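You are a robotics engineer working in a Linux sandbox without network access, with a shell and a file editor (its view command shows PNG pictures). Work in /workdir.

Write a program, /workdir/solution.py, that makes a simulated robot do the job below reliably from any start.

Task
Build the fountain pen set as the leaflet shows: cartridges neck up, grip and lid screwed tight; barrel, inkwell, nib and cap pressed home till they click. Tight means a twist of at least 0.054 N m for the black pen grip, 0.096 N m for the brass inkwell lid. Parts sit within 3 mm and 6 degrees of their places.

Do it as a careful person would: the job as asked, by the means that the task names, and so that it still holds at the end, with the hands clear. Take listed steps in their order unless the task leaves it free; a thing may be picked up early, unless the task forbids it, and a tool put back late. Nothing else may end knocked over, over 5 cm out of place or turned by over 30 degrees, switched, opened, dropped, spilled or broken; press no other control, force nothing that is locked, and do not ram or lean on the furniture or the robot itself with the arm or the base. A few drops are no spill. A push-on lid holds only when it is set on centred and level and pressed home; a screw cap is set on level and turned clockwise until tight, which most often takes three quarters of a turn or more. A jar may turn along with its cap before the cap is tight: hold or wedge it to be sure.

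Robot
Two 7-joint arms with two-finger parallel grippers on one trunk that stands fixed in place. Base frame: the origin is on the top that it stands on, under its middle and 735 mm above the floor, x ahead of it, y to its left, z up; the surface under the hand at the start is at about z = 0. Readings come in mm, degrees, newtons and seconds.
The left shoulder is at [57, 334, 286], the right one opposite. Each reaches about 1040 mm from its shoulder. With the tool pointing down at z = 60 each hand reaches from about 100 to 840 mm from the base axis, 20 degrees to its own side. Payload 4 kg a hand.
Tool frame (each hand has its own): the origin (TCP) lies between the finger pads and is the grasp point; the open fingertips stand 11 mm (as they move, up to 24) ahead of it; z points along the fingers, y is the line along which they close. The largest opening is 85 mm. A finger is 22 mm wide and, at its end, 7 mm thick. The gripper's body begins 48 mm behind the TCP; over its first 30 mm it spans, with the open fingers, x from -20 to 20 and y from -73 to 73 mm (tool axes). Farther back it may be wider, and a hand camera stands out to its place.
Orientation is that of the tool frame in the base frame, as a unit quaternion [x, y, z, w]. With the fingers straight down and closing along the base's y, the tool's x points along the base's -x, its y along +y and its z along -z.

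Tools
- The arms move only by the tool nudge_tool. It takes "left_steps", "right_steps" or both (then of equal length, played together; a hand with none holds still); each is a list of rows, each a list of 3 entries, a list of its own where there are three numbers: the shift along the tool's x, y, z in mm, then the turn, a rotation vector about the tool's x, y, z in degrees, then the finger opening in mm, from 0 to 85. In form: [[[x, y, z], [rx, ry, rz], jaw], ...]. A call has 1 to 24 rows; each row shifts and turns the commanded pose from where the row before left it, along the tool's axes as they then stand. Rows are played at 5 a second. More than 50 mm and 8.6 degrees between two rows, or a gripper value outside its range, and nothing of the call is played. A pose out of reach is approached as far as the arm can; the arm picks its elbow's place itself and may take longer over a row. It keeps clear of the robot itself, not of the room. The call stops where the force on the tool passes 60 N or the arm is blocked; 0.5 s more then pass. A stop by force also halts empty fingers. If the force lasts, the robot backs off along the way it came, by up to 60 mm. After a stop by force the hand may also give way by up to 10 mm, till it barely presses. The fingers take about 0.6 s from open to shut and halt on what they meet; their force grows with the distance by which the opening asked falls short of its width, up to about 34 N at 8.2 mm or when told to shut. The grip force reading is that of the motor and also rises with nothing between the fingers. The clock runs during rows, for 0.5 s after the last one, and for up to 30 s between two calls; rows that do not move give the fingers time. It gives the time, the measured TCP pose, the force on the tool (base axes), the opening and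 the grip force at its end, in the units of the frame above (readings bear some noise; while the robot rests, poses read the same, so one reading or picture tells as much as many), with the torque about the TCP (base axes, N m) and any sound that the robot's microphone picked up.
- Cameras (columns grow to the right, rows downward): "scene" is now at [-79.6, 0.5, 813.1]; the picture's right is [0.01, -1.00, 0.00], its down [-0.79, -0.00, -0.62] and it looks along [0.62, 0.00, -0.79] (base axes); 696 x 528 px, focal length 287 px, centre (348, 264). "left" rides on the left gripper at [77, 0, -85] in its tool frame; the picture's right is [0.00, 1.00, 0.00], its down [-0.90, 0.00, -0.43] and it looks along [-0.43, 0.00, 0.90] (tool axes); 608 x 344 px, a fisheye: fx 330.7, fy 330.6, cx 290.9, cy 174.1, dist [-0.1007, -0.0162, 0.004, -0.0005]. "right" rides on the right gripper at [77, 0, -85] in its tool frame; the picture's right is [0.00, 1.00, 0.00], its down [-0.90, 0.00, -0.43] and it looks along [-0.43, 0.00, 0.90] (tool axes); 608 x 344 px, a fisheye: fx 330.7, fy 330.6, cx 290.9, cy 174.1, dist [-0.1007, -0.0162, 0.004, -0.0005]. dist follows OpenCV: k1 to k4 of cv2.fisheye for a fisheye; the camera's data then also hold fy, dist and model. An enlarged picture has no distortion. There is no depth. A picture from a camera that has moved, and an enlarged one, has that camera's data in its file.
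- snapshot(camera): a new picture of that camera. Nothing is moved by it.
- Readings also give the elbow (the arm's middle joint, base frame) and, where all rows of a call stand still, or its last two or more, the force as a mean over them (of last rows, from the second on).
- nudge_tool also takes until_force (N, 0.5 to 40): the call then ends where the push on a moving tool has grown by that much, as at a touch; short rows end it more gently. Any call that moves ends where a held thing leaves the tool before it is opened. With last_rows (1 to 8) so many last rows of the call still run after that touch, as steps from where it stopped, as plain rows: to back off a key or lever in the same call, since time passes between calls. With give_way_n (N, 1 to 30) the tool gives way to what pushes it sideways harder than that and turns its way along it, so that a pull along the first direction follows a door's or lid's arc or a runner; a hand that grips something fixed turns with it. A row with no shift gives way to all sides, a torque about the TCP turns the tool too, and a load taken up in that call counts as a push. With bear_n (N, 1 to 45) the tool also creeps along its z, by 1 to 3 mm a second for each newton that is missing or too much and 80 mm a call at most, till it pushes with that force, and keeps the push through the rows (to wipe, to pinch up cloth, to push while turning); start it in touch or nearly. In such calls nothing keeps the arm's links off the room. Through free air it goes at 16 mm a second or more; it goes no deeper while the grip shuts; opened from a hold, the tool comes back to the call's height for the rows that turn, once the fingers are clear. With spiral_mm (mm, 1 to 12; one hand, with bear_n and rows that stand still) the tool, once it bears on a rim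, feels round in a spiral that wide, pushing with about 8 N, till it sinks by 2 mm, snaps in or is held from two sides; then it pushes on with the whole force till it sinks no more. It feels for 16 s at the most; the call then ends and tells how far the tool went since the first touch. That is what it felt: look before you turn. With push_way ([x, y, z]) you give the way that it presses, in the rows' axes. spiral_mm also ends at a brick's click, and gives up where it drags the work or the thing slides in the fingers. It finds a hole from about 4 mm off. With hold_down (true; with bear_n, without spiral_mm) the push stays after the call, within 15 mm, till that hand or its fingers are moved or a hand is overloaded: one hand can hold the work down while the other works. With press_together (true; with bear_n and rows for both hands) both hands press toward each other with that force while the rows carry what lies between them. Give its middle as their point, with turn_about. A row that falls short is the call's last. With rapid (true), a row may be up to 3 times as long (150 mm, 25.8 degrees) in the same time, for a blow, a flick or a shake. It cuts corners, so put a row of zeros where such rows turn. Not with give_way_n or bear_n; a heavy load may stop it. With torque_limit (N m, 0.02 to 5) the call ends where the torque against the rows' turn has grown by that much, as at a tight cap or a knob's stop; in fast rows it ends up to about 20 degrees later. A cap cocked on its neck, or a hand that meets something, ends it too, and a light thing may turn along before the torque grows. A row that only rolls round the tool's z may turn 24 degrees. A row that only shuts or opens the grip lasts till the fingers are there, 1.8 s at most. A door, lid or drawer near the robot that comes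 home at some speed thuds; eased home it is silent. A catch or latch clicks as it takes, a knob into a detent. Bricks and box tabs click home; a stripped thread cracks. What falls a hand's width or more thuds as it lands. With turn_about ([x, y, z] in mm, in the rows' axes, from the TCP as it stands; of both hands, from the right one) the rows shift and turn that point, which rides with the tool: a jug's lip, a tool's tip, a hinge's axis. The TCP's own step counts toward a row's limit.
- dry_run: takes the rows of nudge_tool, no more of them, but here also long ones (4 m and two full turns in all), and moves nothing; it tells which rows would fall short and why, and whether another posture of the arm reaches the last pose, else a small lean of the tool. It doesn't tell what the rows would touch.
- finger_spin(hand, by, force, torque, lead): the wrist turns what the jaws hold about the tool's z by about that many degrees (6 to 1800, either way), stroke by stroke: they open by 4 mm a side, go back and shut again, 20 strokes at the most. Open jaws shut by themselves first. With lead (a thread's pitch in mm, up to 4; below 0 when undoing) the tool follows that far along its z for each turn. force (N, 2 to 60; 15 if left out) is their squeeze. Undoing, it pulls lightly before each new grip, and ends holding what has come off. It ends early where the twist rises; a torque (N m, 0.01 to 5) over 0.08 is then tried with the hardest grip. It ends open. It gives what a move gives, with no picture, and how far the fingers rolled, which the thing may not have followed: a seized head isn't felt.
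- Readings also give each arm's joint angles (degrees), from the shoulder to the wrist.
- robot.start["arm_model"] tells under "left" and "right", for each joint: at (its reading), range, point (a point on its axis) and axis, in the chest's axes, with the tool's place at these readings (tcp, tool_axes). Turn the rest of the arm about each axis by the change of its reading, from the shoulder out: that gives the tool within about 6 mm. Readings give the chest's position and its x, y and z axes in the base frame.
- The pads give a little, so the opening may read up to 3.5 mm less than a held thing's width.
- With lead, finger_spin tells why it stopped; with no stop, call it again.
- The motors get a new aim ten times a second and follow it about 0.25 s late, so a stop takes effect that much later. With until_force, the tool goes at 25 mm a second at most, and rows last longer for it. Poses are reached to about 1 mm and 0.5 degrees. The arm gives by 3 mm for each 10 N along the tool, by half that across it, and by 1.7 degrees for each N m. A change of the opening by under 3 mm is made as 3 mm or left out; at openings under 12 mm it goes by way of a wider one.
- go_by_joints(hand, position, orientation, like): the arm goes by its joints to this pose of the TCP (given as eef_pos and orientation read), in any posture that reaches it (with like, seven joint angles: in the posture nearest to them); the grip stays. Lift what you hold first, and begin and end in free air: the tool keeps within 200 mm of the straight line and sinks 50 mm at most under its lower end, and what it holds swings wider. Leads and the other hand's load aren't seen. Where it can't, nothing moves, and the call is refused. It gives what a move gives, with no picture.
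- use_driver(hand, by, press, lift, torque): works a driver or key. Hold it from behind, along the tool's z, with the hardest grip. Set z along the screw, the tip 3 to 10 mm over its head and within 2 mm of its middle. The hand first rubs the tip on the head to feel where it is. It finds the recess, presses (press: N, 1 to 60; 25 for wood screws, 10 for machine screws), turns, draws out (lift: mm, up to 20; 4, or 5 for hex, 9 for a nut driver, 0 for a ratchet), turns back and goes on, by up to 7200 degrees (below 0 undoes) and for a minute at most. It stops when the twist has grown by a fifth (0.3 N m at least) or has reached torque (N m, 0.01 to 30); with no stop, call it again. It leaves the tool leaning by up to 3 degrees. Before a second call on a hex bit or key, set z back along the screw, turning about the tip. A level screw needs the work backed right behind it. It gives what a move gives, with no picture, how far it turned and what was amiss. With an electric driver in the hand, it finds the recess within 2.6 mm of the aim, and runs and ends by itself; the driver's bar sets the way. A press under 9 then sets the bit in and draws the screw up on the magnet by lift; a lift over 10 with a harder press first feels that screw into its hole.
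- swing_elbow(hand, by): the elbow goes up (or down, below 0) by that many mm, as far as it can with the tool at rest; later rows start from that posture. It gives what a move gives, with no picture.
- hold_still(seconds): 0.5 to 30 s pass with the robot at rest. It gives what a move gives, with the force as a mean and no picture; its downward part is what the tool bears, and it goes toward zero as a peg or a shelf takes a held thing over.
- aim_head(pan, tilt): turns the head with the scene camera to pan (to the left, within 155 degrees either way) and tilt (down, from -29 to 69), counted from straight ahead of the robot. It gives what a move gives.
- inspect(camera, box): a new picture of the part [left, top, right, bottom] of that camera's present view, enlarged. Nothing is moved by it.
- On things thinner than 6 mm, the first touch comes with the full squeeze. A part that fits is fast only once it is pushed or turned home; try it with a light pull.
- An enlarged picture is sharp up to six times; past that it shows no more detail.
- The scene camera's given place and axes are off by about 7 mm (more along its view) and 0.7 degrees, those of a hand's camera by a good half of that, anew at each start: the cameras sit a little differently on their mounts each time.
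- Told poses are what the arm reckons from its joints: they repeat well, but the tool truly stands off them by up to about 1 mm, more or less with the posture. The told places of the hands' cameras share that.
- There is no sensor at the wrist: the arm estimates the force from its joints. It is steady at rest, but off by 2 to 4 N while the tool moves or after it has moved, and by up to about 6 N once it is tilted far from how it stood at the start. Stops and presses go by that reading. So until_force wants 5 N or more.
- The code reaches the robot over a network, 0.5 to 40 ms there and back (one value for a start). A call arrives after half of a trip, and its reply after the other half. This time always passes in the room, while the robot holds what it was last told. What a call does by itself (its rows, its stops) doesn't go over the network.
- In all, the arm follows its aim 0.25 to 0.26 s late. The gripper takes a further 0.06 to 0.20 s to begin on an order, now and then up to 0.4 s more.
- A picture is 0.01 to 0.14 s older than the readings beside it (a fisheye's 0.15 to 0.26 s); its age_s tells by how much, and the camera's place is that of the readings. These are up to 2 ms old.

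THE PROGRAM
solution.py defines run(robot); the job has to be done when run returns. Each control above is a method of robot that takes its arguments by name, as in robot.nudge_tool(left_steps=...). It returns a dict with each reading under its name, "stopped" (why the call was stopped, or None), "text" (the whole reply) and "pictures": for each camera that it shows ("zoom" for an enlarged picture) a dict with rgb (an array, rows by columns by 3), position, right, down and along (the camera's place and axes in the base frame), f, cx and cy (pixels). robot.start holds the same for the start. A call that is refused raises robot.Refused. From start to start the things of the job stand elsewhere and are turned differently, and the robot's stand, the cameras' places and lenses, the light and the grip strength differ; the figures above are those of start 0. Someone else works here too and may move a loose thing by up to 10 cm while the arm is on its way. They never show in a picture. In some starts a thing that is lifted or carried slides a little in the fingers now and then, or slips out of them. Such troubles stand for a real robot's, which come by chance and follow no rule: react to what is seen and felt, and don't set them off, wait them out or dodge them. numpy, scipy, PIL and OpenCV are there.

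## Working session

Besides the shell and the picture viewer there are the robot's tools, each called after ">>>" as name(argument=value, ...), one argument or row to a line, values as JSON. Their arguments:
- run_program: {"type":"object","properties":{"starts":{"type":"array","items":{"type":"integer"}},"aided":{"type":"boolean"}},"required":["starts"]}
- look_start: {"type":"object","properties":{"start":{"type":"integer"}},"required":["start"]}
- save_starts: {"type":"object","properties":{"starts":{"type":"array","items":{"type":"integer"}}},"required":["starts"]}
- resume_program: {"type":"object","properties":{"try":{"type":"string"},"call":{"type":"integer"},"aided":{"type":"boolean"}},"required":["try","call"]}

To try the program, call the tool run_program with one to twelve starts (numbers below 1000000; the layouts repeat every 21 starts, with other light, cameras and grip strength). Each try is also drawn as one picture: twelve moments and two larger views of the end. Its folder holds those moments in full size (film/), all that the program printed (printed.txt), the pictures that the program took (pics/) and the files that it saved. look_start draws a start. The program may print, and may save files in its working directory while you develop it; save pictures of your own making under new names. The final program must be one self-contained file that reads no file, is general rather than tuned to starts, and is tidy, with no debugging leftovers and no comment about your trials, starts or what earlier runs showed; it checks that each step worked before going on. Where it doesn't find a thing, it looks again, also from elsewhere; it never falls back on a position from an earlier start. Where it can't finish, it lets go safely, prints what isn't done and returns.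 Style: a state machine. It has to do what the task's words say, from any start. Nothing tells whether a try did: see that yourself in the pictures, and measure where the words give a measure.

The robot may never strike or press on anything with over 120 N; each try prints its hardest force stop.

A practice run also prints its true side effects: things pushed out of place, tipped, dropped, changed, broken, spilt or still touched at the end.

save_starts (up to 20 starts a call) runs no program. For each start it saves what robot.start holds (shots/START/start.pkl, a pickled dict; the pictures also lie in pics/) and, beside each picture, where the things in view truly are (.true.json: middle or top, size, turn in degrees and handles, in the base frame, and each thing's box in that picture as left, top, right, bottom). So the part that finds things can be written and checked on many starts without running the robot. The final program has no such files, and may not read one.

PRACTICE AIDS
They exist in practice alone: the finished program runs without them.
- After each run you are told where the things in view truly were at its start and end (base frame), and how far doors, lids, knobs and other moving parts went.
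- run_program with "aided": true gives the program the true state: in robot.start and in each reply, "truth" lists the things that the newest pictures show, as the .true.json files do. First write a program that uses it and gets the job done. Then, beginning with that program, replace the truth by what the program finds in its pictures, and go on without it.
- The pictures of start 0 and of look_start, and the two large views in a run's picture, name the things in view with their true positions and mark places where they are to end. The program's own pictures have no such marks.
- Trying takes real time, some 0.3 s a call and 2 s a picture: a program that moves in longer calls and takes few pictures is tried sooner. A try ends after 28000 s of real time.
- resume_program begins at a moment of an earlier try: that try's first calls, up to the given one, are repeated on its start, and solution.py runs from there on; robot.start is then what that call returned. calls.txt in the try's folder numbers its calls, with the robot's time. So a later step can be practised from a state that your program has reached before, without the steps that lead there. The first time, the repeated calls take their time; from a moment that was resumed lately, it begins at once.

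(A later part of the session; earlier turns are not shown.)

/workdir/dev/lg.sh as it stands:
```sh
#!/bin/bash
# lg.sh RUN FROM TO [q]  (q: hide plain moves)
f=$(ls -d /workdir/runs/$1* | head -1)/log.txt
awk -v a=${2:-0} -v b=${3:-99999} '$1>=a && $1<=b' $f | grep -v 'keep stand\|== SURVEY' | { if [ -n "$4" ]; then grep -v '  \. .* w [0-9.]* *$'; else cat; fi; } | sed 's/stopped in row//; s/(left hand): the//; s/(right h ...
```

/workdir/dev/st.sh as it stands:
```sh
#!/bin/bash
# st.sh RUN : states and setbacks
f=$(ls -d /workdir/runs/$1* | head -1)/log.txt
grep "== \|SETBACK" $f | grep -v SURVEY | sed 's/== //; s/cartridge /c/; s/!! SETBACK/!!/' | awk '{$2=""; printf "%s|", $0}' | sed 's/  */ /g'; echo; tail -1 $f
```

>>> run_program(
  starts=[4,5,9,19],
  aided=true,
)

```text
start 4: the program ran to its end; ended at 899 s after 528 calls; force stops 0; side effects: none; picture: runs/033_start4/film.png
truly, at the start (base frame, mm): green marble stand middle [239.0, 84.0, 33.0], turned 6.0 degrees; ink cartridge middle [235.0, -107.0, 46.0], turned -90.0 degrees; ink cartridge middle [235.0, -152.0, 46.0], turned -90.0 degrees; ink cartridge middle [235.0, -197.0, 46.0], turned -90.0 degrees; six-sided pen barrel middle [375.0, 120.0, 44.0], turned -90.0 degrees; black pen grip middle [445.0, -19.0, 16.0], turned 175.0 degrees; gold pen nib middle [375.0, 230.0, 30.0], turned -90.0 degrees; peach pen cap middle [240.0, 176.0, 17.0], turned -135.0 degrees; blue inkwell middle [287.0, 203.0, 29.0], turned -179.0 degrees; brass inkwell lid middle [406.0, -250.0, 16.0], turned 57.0 degrees; pen set leaflet middle [572.0, 33.0, 133.0], turned -90.0 degrees; cream craft board middle [305.0, 50.0, 12.0], turned -90.0 degrees; orange t-shirt middle [211.0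, 637.0, 38.0], its own corners (two of the hem, then the upper outer ends) [[138.0, 637.0, 1.0], [210.0, 651.0, 1.0], [264.0, 544.0, 1.0], [162.0, 722.0, 1.0]], the middle of its top edge [290.0, 628.0, 7.0], 19% lying open
truly, at the end (base frame, mm): green marble stand middle [237.0, 82.0, 33.0], turned 6.0 degrees; ink cartridge middle [237.0, 82.0, 77.0], turned -85.0 degrees; ink cartridge middle [293.0, 105.0, 68.0], turned -85.0 degrees; ink cartridge middle [296.0, 72.0, 68.0], turned -145.0 degrees; six-sided pen barrel middle [237.0, 82.0, 66.0], turned -174.0 degrees; black pen grip middle [237.0, 82.0, 112.0], turned -141.0 degrees; gold pen nib middle [237.0, 82.0, 136.0], turned 6.0 degrees; peach pen cap middle [238.0, 82.0, 133.0], turned 4.0 degrees; blue inkwell middle [179.0, 76.0, 42.0], turned 6.0 degrees; brass inkwell lid middle [179.0, 76.0, 61.0], turned 66.0 degrees; orange t-shirt middle [211.0, 637.0, 38.0], its own corners (two of the hem, then the upper outer ends) [[138.0, 637.0, 1.0], [210.0, 651.0, 1.0], [264.0, 544.0, 1.0], [162.0, 722.0, 1.0]], the middle of its top edge [290.0, 628.0, 7.0], 19% lying open
The barrel is in place.
The cartridge 1 is in place.
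The grip is in place.
The nib is in place.
The cap is in place.
The inkwell is in place.
SCREW: the lid isn't on the stand
PICK: the lid is no longer where it was
PICK: the lid is no longer where it was
SWEEP: the lid is nowhere in sight, unless it is in its place
The lid is in place.
The cartridge 2 is in place.
The cartridge 3 is in place.
The pen set is built.

start 5: the program ran to its end; ended at 721 s after 435 calls; force stops 0; side effects: none; picture: runs/033_start5/film.png
truly, at the start (base frame, mm): green marble stand middle [290.0, 103.0, 33.0], turned -49.0 degrees; ink cartridge middle [285.0, -257.0, 46.0], turned -90.0 degrees; ink cartridge middle [285.0, -302.0, 46.0], turned -90.0 degrees; ink cartridge middle [285.0, -347.0, 46.0], turned -90.0 degrees; six-sided pen barrel middle [425.0, -30.0, 44.0], turned -90.0 degrees; black pen grip middle [463.0, 41.0, 16.0], turned 45.0 degrees; gold pen nib middle [425.0, 80.0, 30.0], turned -90.0 degrees; peach pen cap middle [452.0, 157.0, 17.0], turned 114.0 degrees; blue inkwell middle [475.0, -150.0, 29.0], turned -79.0 degrees; brass inkwell lid middle [439.0, -359.0, 16.0], turned 98.0 degrees; pen set leaflet middle [626.0, -140.0, 133.0], turned -89.0 degrees; cream craft board middle [355.0, -100.0, 12.0], turned -90.0 degrees
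truly, at the end (base frame, mm): green marble stand middle [291.0, 105.0, 33.0], turned -49.0 degrees; ink cartridge middle [291.0, 105.0, 77.0], turned -95.0 degrees; ink cartridge middle [341.0, 73.0, 68.0], turned -94.0 degrees; ink cartridge middle [315.0, 50.0, 68.0], turned -94.0 degrees; six-sided pen barrel middle [291.0, 105.0, 66.0], turned -49.0 degrees; black pen grip middle [291.0, 105.0, 112.0], turned -103.0 degrees; peach pen cap middle [291.0, 105.0, 133.0], turned -44.0 degrees; blue inkwell middle [252.0, 149.0, 42.0], turned -49.0 degrees; brass inkwell lid middle [252.0, 149.0, 61.0], turned 55.0 degrees; orange t-shirt middle [261.0, 487.0, 38.0], its own corners (two of the hem, then the upper outer ends) [[188.0, 487.0, 1.0], [260.0, 501.0, 1.0], [314.0, 394.0, 1.0], [212.0, 572.0, 1.0]], the middle of its top edge [340.0, 478.0, 7.0], 19% lying open
The barrel is in place.
The cartridge 1 is in place.
PICK: the grip is no longer where it was
The grip is in place.
The nib is in place.
The cap is in place.
The inkwell is in place.
INSERT: the lid slipped out of the fingers
The lid is in place.
The cartridge 2 is in place.
The cartridge 3 is in place.
The pen set is built.

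start 9: the program ran to its end; ended at 672 s after 403 calls; force stops 0; side effects: none; picture: runs/033_start9/film.png
truly, at the start (base frame, mm): green marble stand middle [300.0, 108.0, 33.0], turned -90.0 degrees; ink cartridge middle [285.0, -157.0, 46.0], turned -90.0 degrees; ink cartridge middle [285.0, -202.0, 46.0], turned -90.0 degrees; ink cartridge middle [285.0, -247.0, 46.0], turned -90.0 degrees; six-sided pen barrel middle [425.0, 70.0, 44.0], turned -90.0 degrees; black pen grip middle [421.0, 35.0, 16.0], turned -6.0 degrees; gold pen nib middle [425.0, 180.0, 30.0], turned -90.0 degrees; peach pen cap middle [454.0, 290.0, 17.0], turned 64.0 degrees; blue inkwell middle [416.0, -190.0, 29.0], turned 12.0 degrees; brass inkwell lid middle [294.0, -290.0, 16.0], turned 103.0 degrees; pen set leaflet middle [621.0, 24.0, 133.0], turned -90.0 degrees; cream craft board middle [355.0, 0.0, 12.0], turned -90.0 degrees
truly, at the end (base frame, mm): green marble stand middle [299.0, 107.0, 33.0], turned -90.0 degrees; ink cartridge middle [299.0, 107.0, 77.0], turned -91.0 degrees; ink cartridge middle [317.0, 49.0, 68.0], turned -30.0 degrees; ink cartridge middle [282.0, 50.0, 68.0], turned -150.0 degrees; six-sided pen barrel middle [299.0, 108.0, 66.0], turned -91.0 degrees; black pen grip middle [299.0, 108.0, 112.0], turned 157.0 degrees; gold pen nib middle [299.0, 108.0, 136.0], turned -90.0 degrees; peach pen cap middle [299.0, 106.0, 133.0], turned -90.0 degrees; blue inkwell middle [299.0, 165.0, 42.0], turned 89.0 degrees; brass inkwell lid middle [299.0, 165.0, 61.0], turned 101.0 degrees; orange t-shirt middle [261.0, 587.0, 38.0], its own corners (two of the hem, then the upper outer ends) [[187.0, 587.0, 1.0],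 [260.0, 601.0, 1.0], [314.0, 494.0, 1.0], [211.0, 672.0, 1.0]], the middle of its top edge [340.0, 578.0, 7.0], 19% lying open
The barrel is in place.
The cartridge 1 is in place.
The grip is in place.
The nib is in place.
The cap is in place.
The inkwell is in place.
The lid is in place.
The cartridge 2 is in place.
The cartridge 3 is in place.
The pen set is built.

start 19: the program ran to its end; ended at 510 s after 314 calls; force stops 1, the hardest at 73 N; side effects: set grip is still touched; picture: runs/033_start19/film.png
truly, at the start (base frame, mm): green marble stand middle [244.0, 186.0, 33.0], turned -81.0 degrees; ink cartridge middle [230.0, -125.0, 46.0], turned -91.0 degrees; ink cartridge middle [229.0, -170.0, 46.0], turned -91.0 degrees; ink cartridge middle [228.0, -215.0, 46.0], turned -91.0 degrees; six-sided pen barrel middle [374.0, 99.0, 44.0], turned -91.0 degrees; black pen grip middle [341.0, 210.0, 16.0], turned -117.0 degrees; gold pen nib middle [376.0, 209.0, 30.0], turned -91.0 degrees; peach pen cap middle [285.0, 369.0, 17.0], turned 148.0 degrees; blue inkwell middle [398.0, -150.0, 29.0], turned 130.0 degrees; brass inkwell lid middle [405.0, -225.0, 16.0], turned 17.0 degrees; pen set leaflet middle [577.0, -42.0, 133.0], turned -91.0 degrees; cream craft board middle [303.0, 30.0, 12.0], turned -91.0 degrees
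truly, at the end (base frame, mm): green marble stand middle [324.0, 542.0, 191.0], turned -47.0 degrees; ink cartridge middle [326.0, 541.0, 237.0], turned -61.0 degrees; ink cartridge middle [229.0, -170.0, 46.0], turned -91.0 degrees; ink cartridge middle [228.0, -215.0, 46.0], turned -91.0 degrees; six-sided pen barrel middle [325.0, 541.0, 225.0], turned 13.0 degrees; black pen grip middle [327.0, 541.0, 274.0], turned 30.0 degrees; gold pen nib middle [376.0, 209.0, 30.0], turned -91.0 degrees; peach pen cap middle [285.0, 369.0, 17.0], turned 148.0 degrees; blue inkwell middle [398.0, -149.0, 29.0], turned 130.0 degrees; brass inkwell lid middle [405.0, -225.0, 16.0], turned 17.0 degrees; orange t-shirt middle [211.0, 637.0, 38.0], its own corners (two of the hem, then the upper outer ends) [[138.0, 637.0, 1.0], [210.0, 651.0, 1.0], [264.0, 544.0, 1.0], [162.0, 722.0, 1.0]], the middle of its top edge [290.0, 628.0, 7.0], 19% lying open
The barrel is in place.
The cartridge 1 is in place.
INSERT: the grip slipped out of the fingers
INSERT: the stand is no longer where it was
SWEEP: the stand is nowhere in sight, unless it is in its place
SWEEP: the stand is nowhere in sight, unless it is in its place
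SWEEP: the stand is nowhere in sight, unless it is in its place
SWEEP: the stand is nowhere in sight, unless it is in its place
SWEEP: the stand is nowhere in sight, unless it is in its place
SWEEP: the stand is nowhere in sight, unless it is in its place
FINISH: the left hand didn't get to its goal: stopped in row 19 (left hand): the force on the tool passed its limit at 73 N (the readings are from after the stop); the commanded pose is now the measured one
Not done: grip, nib, cap, inkwell, lid, cartridge 2, cartridge 3
```

```bash
cd /workdir && wc -l dev/src/*.py && dev/st.sh 033_start19
```

```text
  129 dev/src/1_geometry.py
  208 dev/src/2_shapes.py
  211 dev/src/3_vision.py
  121 dev/src/4_arms.py
  149 dev/src/5_world.py
  312 dev/src/6_eyes.py
  303 dev/src/7_plans.py
  468 dev/src/8_job.py
 1901 total
0 ORIENT barrel|21 PICK barrel|28 INSERT barrel|44 CHECK barrel|50 PICK c1|57 INSERT c1|74 PUSH c1|86 CHECK c1|92 PICK grip|99 SET_DOWN grip|107 PICK grip|114 HAND_OVER grip|125 INSERT grip|126 !! the grip slipped out of the fingers|126 RECOVER grip|134 PICK grip|142 HAND_OVER grip|153 INSERT grip|163 !! the stand is no longer where it was|163 RECOVER grip|166 SWEEP grip|184 !! the stand is nowhere in sight, unless it is in its place|184 RECOVER grip|192 SWEEP grip|210 !! the stand is nowhere in sight, unless it is in its place|210 RECOVER grip|217 SWEEP grip|236 !! the stand is nowhere in sight, unless it is in its place|236 RECOVER grip|242 SWEEP grip|261 !! the stand is nowhere in sight, unless it is in its place|261 RECOVER grip|268 SWEEP grip|286 !! the stand is nowhere in sight, unless it is in its place|286 RECOVER grip|293 SWEEP grip|311 !! the stand is nowhere in sight, unless it is in its place|311 FINISH grip|311 SET_DOWN grip|313 !! the left hand didn't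 get to its goal: stopped in row 19 (left hand): the force on the tool passed its limit at 73 N (the readings are from after the stop); the commanded pose is now the measured one|
 314   510 END cpu 117
```

```bash
cd /workdir && cat dev/src/8_*.py
```

```text
# --------------------------------------------------------------------- job

MAX_SETBACKS = 7    # for one step
TOUCH = 7.0         # the force that ends a feeling move
BUMP = 12.0         # the force that ends a move close by things
GIVE = 0.3          # how far the arm gives for each newton
GRIP_TWIST, LID_TWIST = 0.07, 0.22


def foot_height(arm, tool_at):
    """The height in the stand's frame of a held part, given the tool's pose as a function of that height."""
    return arm.tool.origin[2] - tool_at(0).origin[2]


class State(enum.Enum):
    ORIENT = enum.auto()
    SURVEY = enum.auto()
    SWEEP = enum.auto()
    PICK = enum.auto()
    SET_DOWN = enum.auto()
    HAND_OVER = enum.auto()
    INSERT = enum.auto()
    PUSH = enum.auto()
    SCREW = enum.auto()
    RESEAT = enum.auto()
    SQUARE = enum.auto()
    CHECK = enum.auto()
    RECOVER = enum.auto()
    FINISH = enum.auto()
    DONE = enum.auto()


class Job:
    """The state machine: each state has a method of its name that returns the next state."""

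    def __init__(self, robot):
        self.link, self.world = Link(robot), World()
        self.arms = [Arm(self.link, "left"), Arm(self.link, "right")]
        self.eyes, self.planner = Eyes(self.link, self.world), Planner(self.world, self.arms)
        self.steps = list(STEPS)
        self.hold = None
        self.oriented = self.fastened = self.askew = False
        self.clicks_due = 1
        self.turned = 0.0
        self.setbacks = 0

    def run(self):
        state = State.ORIENT
        while state is not State.DONE:
            try:
                state = getattr(self, state.name.lower())()
            except Setback as setback:
                print(f"{state.name}: {setback}")
                self.setbacks += 1
                state = State.RECOVER if self.setbacks <= MAX_SETBACKS else State.FINISH

    @property
    def step(self):
        return self.steps[0]

    def onward(self):
        """The state that takes the present step on from where it stands."""
        if self.hold and self.hold.aside:
            return State.SET_DOWN
        if self.hold:
            return State.HAND_OVER if self.hold.slant > 45 else State.INSERT
        if self.step.part not in self.world.built:
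            return State.PICK
        if not self.fastened:
            return State.SCREW if self.step.fastening == "screw" else State.PUSH
        if self.link.clicks < self.clicks_due:
            return State.RESEAT
        return State.SQUARE if self.askew else State.CHECK

    def missing(self):
        known = [*self.world.loose, *self.world.built, *self.held()]
        return [name for name in ("stand", self.step.part) if name not in known]

    def held(self):
        return [self.hold.name] if self.hold else []

    # States

    def orient(self):
        """Finds the board, and checks the cameras against the fingers and against each other."""
        for arm in self.arms:
            arm.unfold()
        self.eyes.find_board()
        racks, expected, seen = ("pen rack", "cartridge rack"), [], []
        for arm, rack in zip(self.arms, racks):
            expected.append(self.world.fixed[rack][1].origin)
            heading = bearing(expected[-1] - arm.shoulder)
            self.travel(arm, pointing_down(expected[-1], heading).at_height(215), 85.0)
            seen.append(self.eyes.calibrate(arm, rack))
        turn = wrap(bearing(seen[1] - seen[0]) - bearing(expected[1] - expected[0]))
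        board = self.world.board.turned(turn * Z, np.mean(expected, 0))
        self.eyes.move_board(board.shifted(np.mean(seen, 0) - np.mean(expected, 0)))
        self.oriented = True
        return State.SURVEY

    def survey(self):
        """With both hands out of the way, looks over the board from the head."""
        for arm in self.arms:
            self.park(arm)
        self.eyes.survey(self.held())
        return State.SWEEP if self.missing() else self.onward()

    def sweep(self):
        """Looks for what is missing from elsewhere: with the hands' cameras, from beyond the board."""
        for arm in [arm for arm in self.arms if not (self.hold and self.hold.arm is arm)]:
            for along in (300, 0):
                spot = self.world.board.place((-arm.side * along, 0, 0))
                self.travel(arm, pointing_down(spot + 70 * X, 0).at_height(280), 85.0)
                self.eyes.scan(arm, spot, self.missing())
                if not self.missing():
                    return self.onward()
        name = self.missing()[0]
        if name != "stand":
            self.world.built[name] = self.step.seat(self.step.clear)
        raise Setback(f"the {name} is nowhere in sight, unless it is in its place")

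    def pick(self):
        """Goes over the part, looks at it, grasps it and lifts it."""
        name = self.step.part
        plan = self.planner.pick(self.step)
        for _ in range(3):
            self.travel(plan.arm, plan.hover, plan.opening)
            self.eyes.sight(plan.arm, name)
            plan = self.planner.pick(self.step)
            if near(plan.arm.tool.at_height(0), plan.tool.at_height(0), 5, 8):
                break
        else:
            self.travel(plan.arm, plan.hover, plan.opening)
        arm = plan.arm
        self.descend(plan, plan.tool)
        part = self.world.loose.pop(name)
        self.grasp(plan)
        self.hold = Hold(arm, name, plan.tool.inverse() @ part, plan.aside)
        if arm.shift(20 * Z, pace=5, until_force=25):
            self.expect_held()
            self.hold = None
            raise Setback(f"the {name} is stuck")
        self.go(arm, plan.hover, pace=15)
        return self.onward()

    def set_down(self):
        """Sets the held part down where the board is free."""
        hold, plan = self.hold, self.planner.free_spot(self.hold)
        self.travel(hold.arm, plan.hover)
        hold.arm.move(plan.tool.shifted(8 * Z), pace=10)
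        hold.arm.move(plan.tool.shifted(-1.5 * Z), pace=2, until_force=TOUCH)
        self.expect_held()
        self.hold, self.world.loose[hold.name] = None, plan.tool @ hold.part
        hold.arm.set_jaw(plan.opening)
        hold.arm.shift(plan.rise * Z)
        return State.SURVEY

    def hand_over(self):
        """Holds out a part that was picked up lying, and takes it by its top with the other hand."""
        hold, kind = self.hold, kind_of(self.hold.name)
        giver = hold.arm
        offer, plan = self.planner.passing(hold, self.step)
        if plan.cost == np.inf:
            hold.aside = True
            raise Setback(f"the {hold.name} can't be passed on as it is held")
        self.travel(giver, offer)
        self.eyes.in_hand(self.eyes.from_hand(giver, around(giver.tool.place(15 * Z), kind.shape.span)), hold)
        offer = giver.tool
        for look in range(4):
            plan = feasible(self.planner.passing(hold, self.step, offer)[1], f"take over the {hold.name}")
            taker, back = plan.arm, -plan.tool.axes[:, 2]
            ready = plan.tool.shifted((kind.shape.length - kind.pinch + HEADROOM) * back)
            if near(taker.tool, ready, 5, 6):
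                break
            taker.jaw = plan.opening
            self.go(taker, *([] if look else self.planner.route(taker, ready.shifted(70 * back), None)), ready)
            self.eyes.offered(taker, hold, offer)
        if taker.move(ready.shifted(-4 * back), plan.tool, pace=5, until_force=BUMP):
            self.planner.failed.append((taker, plan.tool))
            raise Setback(f"the {taker.name} hand met something on its way to the {hold.name}")
        self.expect_held()
        self.grasp(plan)
        giver.set_jaw(giver.width + 16)
        self.hold = Hold(taker, hold.name, plan.tool.inverse() @ offer @ hold.part)
        giver.shift(-60 * offer.axes[:, 2])
        self.park(giver)
        return State.INSERT

    def insert(self):
        """Carries the part over its place, feels it in, presses it as far as the fingers can, and lets go."""
        step, hold = self.step, self.hold
        arm = hold.arm
        plan = feasible(self.planner.seating(step)(arm, hold.part), f"put in the {step.part}")
        turn = (self.world.stand.inverse() @ plan.tool @ hold.part).yaw
        turn -= wrap(turn, kind_of(step.part).symmetry or 15)
        self.fastened, self.turned = False, 0.0
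        self.travel(arm, plan.hover)
        for _ in range(3):
            tool_at = self.aim(turn)
            idle = arm.upthrust
            if self.feel_in(arm, step, tool_at):
                break
            self.go(arm, arm.tool.at_height(plan.hover.origin[2]), pace=10)
        else:
            self.planner.failed.append((arm, plan.tool))
            raise Setback(f"the {step.part} doesn't go in")
        if step.fastening != "screw":
            self.fastened = self.press(arm, step, tool_at(step.let_go).origin[2], idle, step.let_go == step.home)
        self.world.built[step.part] = step.seat(step.home if self.fastened else foot_height(arm, tool_at))
        self.hold = None
        self.let_go(plan)
        return self.onward()

    def push(self):
        """Presses the part home: on its top with the shut fingertips, but the nib by its collar."""
        step, kind = self.step, kind_of(self.step.part)
        by_collar = step.part == "nib"
        plans = (self.planner.at_part(step.part, kind.pinch, kind.width) if by_collar
                 else self.planner.at_part(step.part, kind.shape.length, 0.0, gap=0))
        plan = feasible(cheapest(plans), f"press the {step.part} home")
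        arm, home = plan.arm, self.approach(plan)
        proud, idle = max(0.0, self.world.built[step.part].origin[2] - step.home), arm.upthrust
        self.descend(plan, home.shifted((proud + 5 * (not by_collar)) * Z))
        self.grasp(plan)
        arm.move(home, pace=2, until_force=TOUCH)
        self.fastened = self.press(arm, step, home.origin[2], idle)
        self.world.built[step.part] = step.seat(step.home + (0 if self.fastened else arm.tool.origin[2] - home.origin[2]))
        self.let_go(plan)
        if not self.fastened:
            raise Setback(f"the {step.part} doesn't go home")
        return self.onward()

    def screw(self):
        """Runs the part down its thread stroke by stroke, then twists it till it has twice proved tight."""
        step = self.step
        plan, half = self.planner.strokes(step)
        arm, home = plan.arm, self.approach(plan)
        whole = 360.0 * step.turns

        def start():
            return home.turned(half * Z).shifted(max(0.0, 1 - self.turned / whole) * (step.let_go - step.home) * Z)

        self.descend(plan, start())
        for _ in range(40):
            angle = min(2 * half, whole - 40 - self.turned)
            if angle > 5:
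                self.grasp(plan, plan.width - 2)
                arm.roll(angle, 15, sink=1 + angle / whole * (step.let_go - step.home))
                self.turned += angle
            else:
                self.fastened = (self.tighten_grip if step.part == "grip" else self.tighten_lid)(plan, min(60.0, 2 * half))
            arm.set_jaw(plan.opening)
            if self.fastened:
                break
            self.go(arm, start(), roll_pace=20)
        self.askew = step.part == "grip"
        self.let_go(plan)
        if not self.fastened:
            raise Setback(f"the {step.part} doesn't get tight")
        return self.onward()

    def reseat(self):
        """A click is missing: tries the topmost clicking part with a light pull, and presses it in anew if it comes."""
        clicking = [step for step in STEPS if step.fastening == "click" and step.part in self.world.column(self.step.spot)]
        step, kind = clicking[-1], kind_of(clicking[-1].part)
        plans = self.planner.at_part(step.part, kind.pinch, kind.width, kind.headings)
        plan = feasible(cheapest(plans), f"hold the {step.part}")
        self.descend(plan, self.approach(plan))
        self.grasp(plan)
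        arm, home, clicks = plan.arm, plan.arm.tool, self.link.clicks

        def tool_at(height):
            return home.shifted((height - step.home) * Z)

        arm.shift((max(other.clear - other.home for other in clicking) + 8) * Z, pace=2, until_force=5)
        if foot_height(arm, tool_at) < step.home + 4:
            self.clicks_due = clicks
            arm.move(home, pace=2)
        else:
            self.clicks_due, idle = self.link.clicks + 1, arm.upthrust
            if self.feel_in(arm, step, tool_at):
                self.press(arm, step, home.origin[2], idle)
        self.let_go(plan)
        if self.link.clicks < self.clicks_due:
            raise Setback(f"the {step.part} doesn't click in")
        return self.onward()

    def square(self):
        """Turns the barrel back to the middle of its play in the socket, if the screwing has taken that up."""
        kind = kind_of("barrel")
        plan = feasible(cheapest(self.planner.at_part("barrel", 57.0, kind.width, kind.headings, (0,))), "square the barrel")
        square = self.approach(plan)
        for _ in range(3):
            turn = self.eyes.barrel_turn(plan.arm, self.step)
            if abs(turn) < 2.5:
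                break
            self.descend(plan, square.turned(turn * Z))
            self.grasp(plan)
            plan.arm.roll(turn + np.copysign(2, turn), 2)
            self.let_go(plan)
        self.askew = False
        return self.onward()

    def check(self):
        """Sees that the part sits where it should, and goes on to the next step."""
        step = self.step
        plans = self.planner.at_part(step.part, kind_of(step.part).shape.length + HEADROOM, 20.0)
        self.approach(feasible(cheapest(plans), f"look at the {step.part}"))
        proud = self.world.built[step.part].origin[2] - step.home
        if proud > (3.0 if step.fastening == "screw" else 6.0):
            self.fastened = False
            raise Setback(f"the {step.part} stands {proud:.1f} mm proud")
        self.world.built[step.part] = step.seat(step.home)
        print(f"The {step.part} is in place.")
        self.steps.pop(0)
        if not self.steps:
            return State.FINISH
        self.setbacks, self.clicks_due = 0, self.link.clicks + (self.step.fastening == "click")
        self.planner.failed.clear()
        return State.SURVEY

    def recover(self):
        """Frees the empty hands from whatever they were at."""
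        if not self.oriented:
            return State.ORIENT
        for arm in self.arms:
            if not (self.hold and self.hold.arm is arm) and not near(arm.tool, arm.rest, 10, 10):
                arm.set_jaw(min(85.0, max(arm.jaw, arm.width + 8 * (arm.jaw < arm.width - 1))))
                arm.shift(-45 * arm.tool.axes[:, 2], until_force=25)
                self.park(arm)
        return State.SURVEY

    def finish(self):
        """Sets down what is still held, takes the hands clear and tells what isn't done."""
        for action in [self.set_down] * bool(self.hold) + [functools.partial(self.park, arm) for arm in self.arms]:
            try:
                action()
            except Setback as setback:
                print(f"FINISH: {setback}")
        print("Not done: " + ", ".join(step.part for step in self.steps) if self.steps else "The pen set is built.")
        return State.DONE

    # Actions

    def go(self, arm, *goals, **options):
        """Moves through free air, and sees that the hand got there and still has what it held."""
        for stretch in (goals, goals[-1:]):
            stopped = arm.move(*stretch, **options)
            self.expect_held()
            if stopped:
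                break
            if near(arm.tool, goals[-1], 3, 2):
                return
        self.planner.failed.append((arm, goals[-1]))
        raise Setback(f"the {arm.name} hand didn't get to its goal: {stopped or 'it fell short'}")

    def travel(self, arm, goal, opening=None):
        self.park(self.planner.other(arm))
        arm.jaw = arm.jaw if opening is None else opening
        self.go(arm, *self.planner.route(arm, goal, self.hold))

    def park(self, arm):
        if not near(arm.tool, arm.rest, 10, 10):
            self.go(arm, *self.planner.route(arm, arm.rest, self.hold))
            arm.raise_elbow()

    def descend(self, plan, tool):
        """Lines the hand up over a pose and lowers it there, with the fingers as the plan has them."""
        arm = plan.arm
        arm.jaw = plan.opening
        stopped = arm.move(tool.at_height(arm.tool.origin[2] - 4), tool, pace=5, until_force=BUMP)
        if stopped and not near(arm.tool, tool, 2.5, 3):
            self.planner.failed.append((arm, plan.tool))
            raise Setback(f"the {arm.name} hand met something on its way down")

    def grasp(self, plan, jaw=0.0):
        if not -3.6 < plan.arm.set_jaw(jaw) - plan.width < 4:
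            raise Setback(f"the fingers closed to {plan.arm.width:.0f} mm instead of {plan.width:.0f}")

    def expect_held(self):
        if self.hold and self.hold.arm.width < 3:
            hold, self.hold = self.hold, None
            place = self.world.loose.get("stand", Pose()) @ self.step.seat(self.step.clear)
            if np.linalg.norm((hold.arm.tool @ hold.part).origin[:2] - place.origin[:2]) < 10:
                self.world.built[hold.name] = self.step.seat(self.step.clear)
            raise Setback(f"the {hold.name} slipped out of the fingers")

    def let_go(self, plan):
        plan.arm.set_jaw(plan.opening)
        plan.arm.shift((self.world.top_at(self.step.spot) + HEADROOM + fingertip(0) - plan.arm.tool.origin[2]) * Z)

    def approach(self, plan):
        """Goes over the step's part on the stand and looks; returns the plan's pose, corrected by what is seen."""
        believed = self.world.stand @ self.step.seat(0)
        self.travel(plan.arm, plan.hover, max(plan.opening, 24.0))
        seen = self.eyes.seated(plan.arm, self.step)
        if seen is None:
            self.planner.failed.append((plan.arm, plan.tool))
            del self.world.built[self.step.part]
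            raise Setback(f"the {self.step.part} isn't on the stand")
        return upright(seen.origin, self.world.stand.yaw).at_height(believed.origin[2]) @ believed.inverse() @ plan.tool

    def aim(self, turn):
        """Lines the held part up over its place; returns the tool's pose as a function of the part's height."""
        step, hold = self.step, self.hold
        arm, shape = hold.arm, kind_of(step.part).shape

        def tool_at(height):
            return frame @ step.seat(height, turn) @ hold.part.inverse()

        for _ in range(3):
            mouth = self.world.stand.place((*step.spot, step.entered))
            picture = self.eyes.from_hand(arm, np.vstack([around(mouth, 50), (arm.tool @ hold.part).place(shape.corners)]))
            part = self.eyes.in_hand(picture, hold)
            host = self.eyes.host(picture.screened([(shape, part)], mouth, 100), step)
            frame = self.world.stand.shifted((host.place((*step.spot, step.entered))
                                              - self.world.stand.place((*step.spot, step.entered))) * (1, 1, 0))
            if near(arm.tool, tool_at(step.clear + HEADROOM), 3, 2):
                break
            self.go(arm, tool_at(step.clear + HEADROOM), pace=10)
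        return tool_at

    def feel_in(self, arm, step, tool_at):
        """Lowers a part till it bears; if that is on a rim, feels round for the hole. Tells whether it is in."""
        arm.move(tool_at(step.clear + 4), pace=6)
        arm.move(tool_at(step.let_go - 1.5), pace=2, until_force=TOUCH)
        self.expect_held()
        if foot_height(arm, tool_at) > step.entered:
            arm.play([arm.row()] * 3, bear_n=10, spiral_mm=3, push_way=(-Z @ arm.tool.axes).tolist())
            self.expect_held()
        return foot_height(arm, tool_at) <= step.entered

    def press(self, arm, step, goal, idle, to_home=True):
        """Pushes down harder step by step till the part clicks or bottoms, then eases off. Tells whether it is home."""
        clicks = step.fastening == "click"
        limit, lowest = 48.0 if clicks else 22.0, goal - (2.5 if to_home else 0.0)
        for _ in range(25):
            push, height = arm.upthrust - idle, arm.tool.origin[2]
            if clicks and self.link.clicks >= self.clicks_due or push > limit or height < lowest + 0.5:
                break
            arm.shift(-min(3.0, (limit + 4 - push) * GIVE) * Z, pace=1.5)
        if push > 5:
            arm.shift((push - 2) * GIVE * Z)
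        bottomed = to_home and push > limit and height < goal + (0.7 if clicks else 3.0)
        return bool(clicks and self.link.clicks >= self.clicks_due or bottomed)

    def tighten_grip(self, plan, angle):
        """Turns the grip on by an angle at most; tells whether the twist twice rose to more than is asked for."""
        replies = (self.link.call("finger_spin", hand=plan.arm.name, by=by, force=25, torque=GRIP_TWIST) for by in (angle, 25))
        return all("torque" in (reply["stopped"] or "") for reply in replies)

    def tighten_lid(self, plan, angle):
        """Turns the lid on by an angle at most; tells whether the twist twice rose at once to more than is asked for."""
        arm, proofs = plan.arm, 0
        self.grasp(plan, plan.width - 2)
        start = arm.tool
        for _ in range(8):
            before = arm.tool
            stopped = arm.roll(max(12.0, angle - apart(start, before)[1]), 2, torque_limit=LID_TWIST)
            proofs = proofs + 1 if stopped and apart(before, arm.tool)[1] < 9 else 0
            if proofs == 2 or not stopped:
                break
            arm.roll(-2, 2)
        return proofs == 2


def run(robot):
    Job(robot).run()
```

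```bash
cd /workdir && dev/lg.sh 033_start19 114 166 | cut -c1-260
```

```text
 114 186 l 2 [301.4 19.2 74.4] F [-0.8 -1. -0.9] w 14.5 
 114 186 == HAND_OVER grip
 114 186 plan pass [350. 0. 130.] right at [350. -42.3 145.3] swing -12 lean 47 cost 2.8 open 28
 115 189 l 11 [350.8 0.4 129.9] F [-1.7 -0.5 -0.1] w 14.5 
 117 190 in_hand grip 0.65 moved [-0.2 -0. 0. ] [-0. 0.7 -0. ] err [-0.5 -0.6 0.5] tilt 46/47 yaw -90.0/93.0 
 117 190 plan pass [350.4 -0.4 129.7] right at [350.5 -42.2 145.2] swing -13 lean 46 cost 2.7 open 28
 118 194 r 16 [351.4 -65.5 166.8] F [ 0.2 -0.6 0.4] w 27.5 
 120 195 offered grip 0.76 moved [ 1. -1.4 0.2] [-0. -0.1 0.1] err [ 0.8 -1.5 1.1] tilt 47/47 yaw -90.1/93.0
 120 195 plan pass [350.4 -0.4 129.7] right at [351.8 -43.2 145.7] swing -13 lean 47 cost 2.5 open 28
 121 197 r 7 {'uf': 12.0} [350.9 -43. 145.4] F [ 0.7 -1.7 0.8] w 27.5 
 122 199 r 3 [350.8 -42.9 145.3] F [ 0.6 -1.6 0.4] w 11.5 
 123 200 l 3 [350.7 0.2 129.9] F [-1.8 -0.1 -0.3] w 30.4 
 124 202 l 4 [350.3 44.4 170.7] F [-1.4 -1.5 0. ] w 30.4 
 125 206 l 18 [329.3 540.4 299.2] F [ 0.2 -1.2 0.9] w 30.4 
 125 206 == INSERT grip
 126 208 r 16 [300.5 67. 171.9] F [-1. -1. 0.7] w 0.0 9 held thing left the tool; the comma ['heard: thud']
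 126 208 !! SETBACK the grip slipped out of the fingers
 126 208 == RECOVER grip
 127 209 r 3 [300.3 67.1 171.8] F [ 0.3 -1.1 0.8] w 0.0 
 128 211 r 3 {'uf': 25} [299.9 48.2 212.8] F [ 0. 0.5 -0.8] w 0.0 
 129 215 r 18 [ 330.4 -539.7 302.2] F [ 0.7 -0.6 -0.6] w 0.0 
 134 215 keep grip 0.66 [267.3 50.3 16.9] err [ 0. -1. -0.3] tilt 94/94 yaw -139.6/127.0
 134 215 survey cpu 6
 134 215 == PICK grip
 134 215 plan pick right at [265. 48.4 34.3] swing -21 lean 0 cost 3.9 open 28
 135 228 r 19 [264.7 46.9 71.5] F [-0.1 -0.1 -0.7] w 27.9 
 136 229 r 1 [264.7 49.2 73.9] F [ 0.1 0.3 -1.4] w 27.9 
 138 230 keep grip 0.82 [267.1 50.4 16.9] err [-0.3 -0.8 -0.3] tilt 94/94 yaw -140.1/127.0
 138 230 plan pick right at [264.8 48.4 34.3] swing -22 lean 0 cost 3.3 open 28
 139 234 r 9 {'uf': 12.0} [263.4 48.3 33.5] F [1.4 1.1 0.1] w 27.9 
 140 236 r 3 [263.4 48. 33.4] F [1. 0.6 0.1] w 14.5 
 141 237 r 4 {'uf': 25} [263.6 48.2 53.8] F [ 1.1 -0.4 -2.1] w 14.5 
 142 238 r 2 [265.1 48.7 74. ] F [ 0.2 0.6 -0.3] w 14.5 
 142 238 == HAND_OVER grip
 142 238 plan pass [350. 0. 130.] left at [350. 42.3 145.3] swing 13 lean 47 cost 3.1 open 28
 143 243 r 23 [350.2 -0.2 130.6] F [-1.2 0.8 1.4] w 14.5 
 145 244 in_hand grip 0.66 moved [-0.2 0. -0. ] [-0. -0.1 -0. ] err [ 0.9 1.9 -0.4] tilt 47/48 yaw 90.2/29.0 
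 145 244 plan pass [351.1 0.3 130.6] left at [350.9 42.7 146.1] swing 13 lean 47 cost 3.1 open 28
 146 248 l 16 [350.2 66. 167.7] F [-0.8 -0.6 2.4] w 27.3 
 148 249 offered grip 0.72 moved [-0.4 -1. -1.5] [-0. 0.3 -0.2] err [1.8 1.2 0.9] tilt 47/48 yaw 90.4/29.0
 148 249 plan pass [351.1 0.3 130.6] left at [351.7 42. 147.3] swing 13 lean 47 cost 2.9 open 28
 149 252 l 7 {'uf': 12.0} [352. 42.7 147. ] F [ 0.2 -0.6 0.7] w 27.3 
 150 254 l 3 [351.9 42.7 148.2] F [-0.2 -0.3 1.9] w 12.0 
 151 255 r 3 [350. 0.1 130.5] F [0.6 0.2 1.1] w 30.4 
 152 256 r 5 [350.3 -43.6 171.4] F [-1.5 1.4 0. ] w 30.4 
 153 261 r 18 [ 331.1 -541. 298.9] F [ 0.2 0.6 -0.7] w 30.4 
 153 261 == INSERT grip
 154 264 l 12 [243.4 185.9 172.6] F [ 0.6 -0.7 1.5] w 12.0 
 156 264 in_hand grip 0.73 moved [ 0.6 -0.3 0. ] [0.3 0.4 0. ] err [ 1.8 -2. 2.6] tilt 1/1 yaw 53.6/2.0 
 156 264 host off stand [ 0. -0. 0.] [ 0.4 0.1 -1. ]
 157 266 l 2 [243.6 186.2 161.4] F [0.1 0.1 1.1] w 12.0 
 158 269 l 12 {'uf': 7.0} [243.7 186.2 143. ] F [0.9 0. 1.7] w 12.0 12 TOUCH 
 159 286 l 3 {'bear_n': 10, 'spiral_mm': 3} [243.4 188.4 142.8] F [-1.8 -3.1 11.6] w 11.5 
 159 286 feel_in False foot 90.6
 160 288 l 4 [242.3 190.6 170.6] F [ -1. -0.4 -10. ] w 11.5 
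 161 289 l 1 [244.3 188.2 172.9] F [-0.7 0. -9. ] w 11.5 
 163 290 in_hand grip 0.74 moved [0.2 0.1 0.1] [-0.2 -0. -0. ] err [ 1. -1.8 2.7] tilt 1/1 yaw 52.8/-3.0 
 163 290 !! SETBACK the stand is no longer where it was
 163 290 == RECOVER grip
 164 295 l 13 [329.1 539.7 302.1] F [-0.1 -0.7 -9.3] w 11.5 
 166 295 survey cpu 4
 166 295 == SWEEP grip
```

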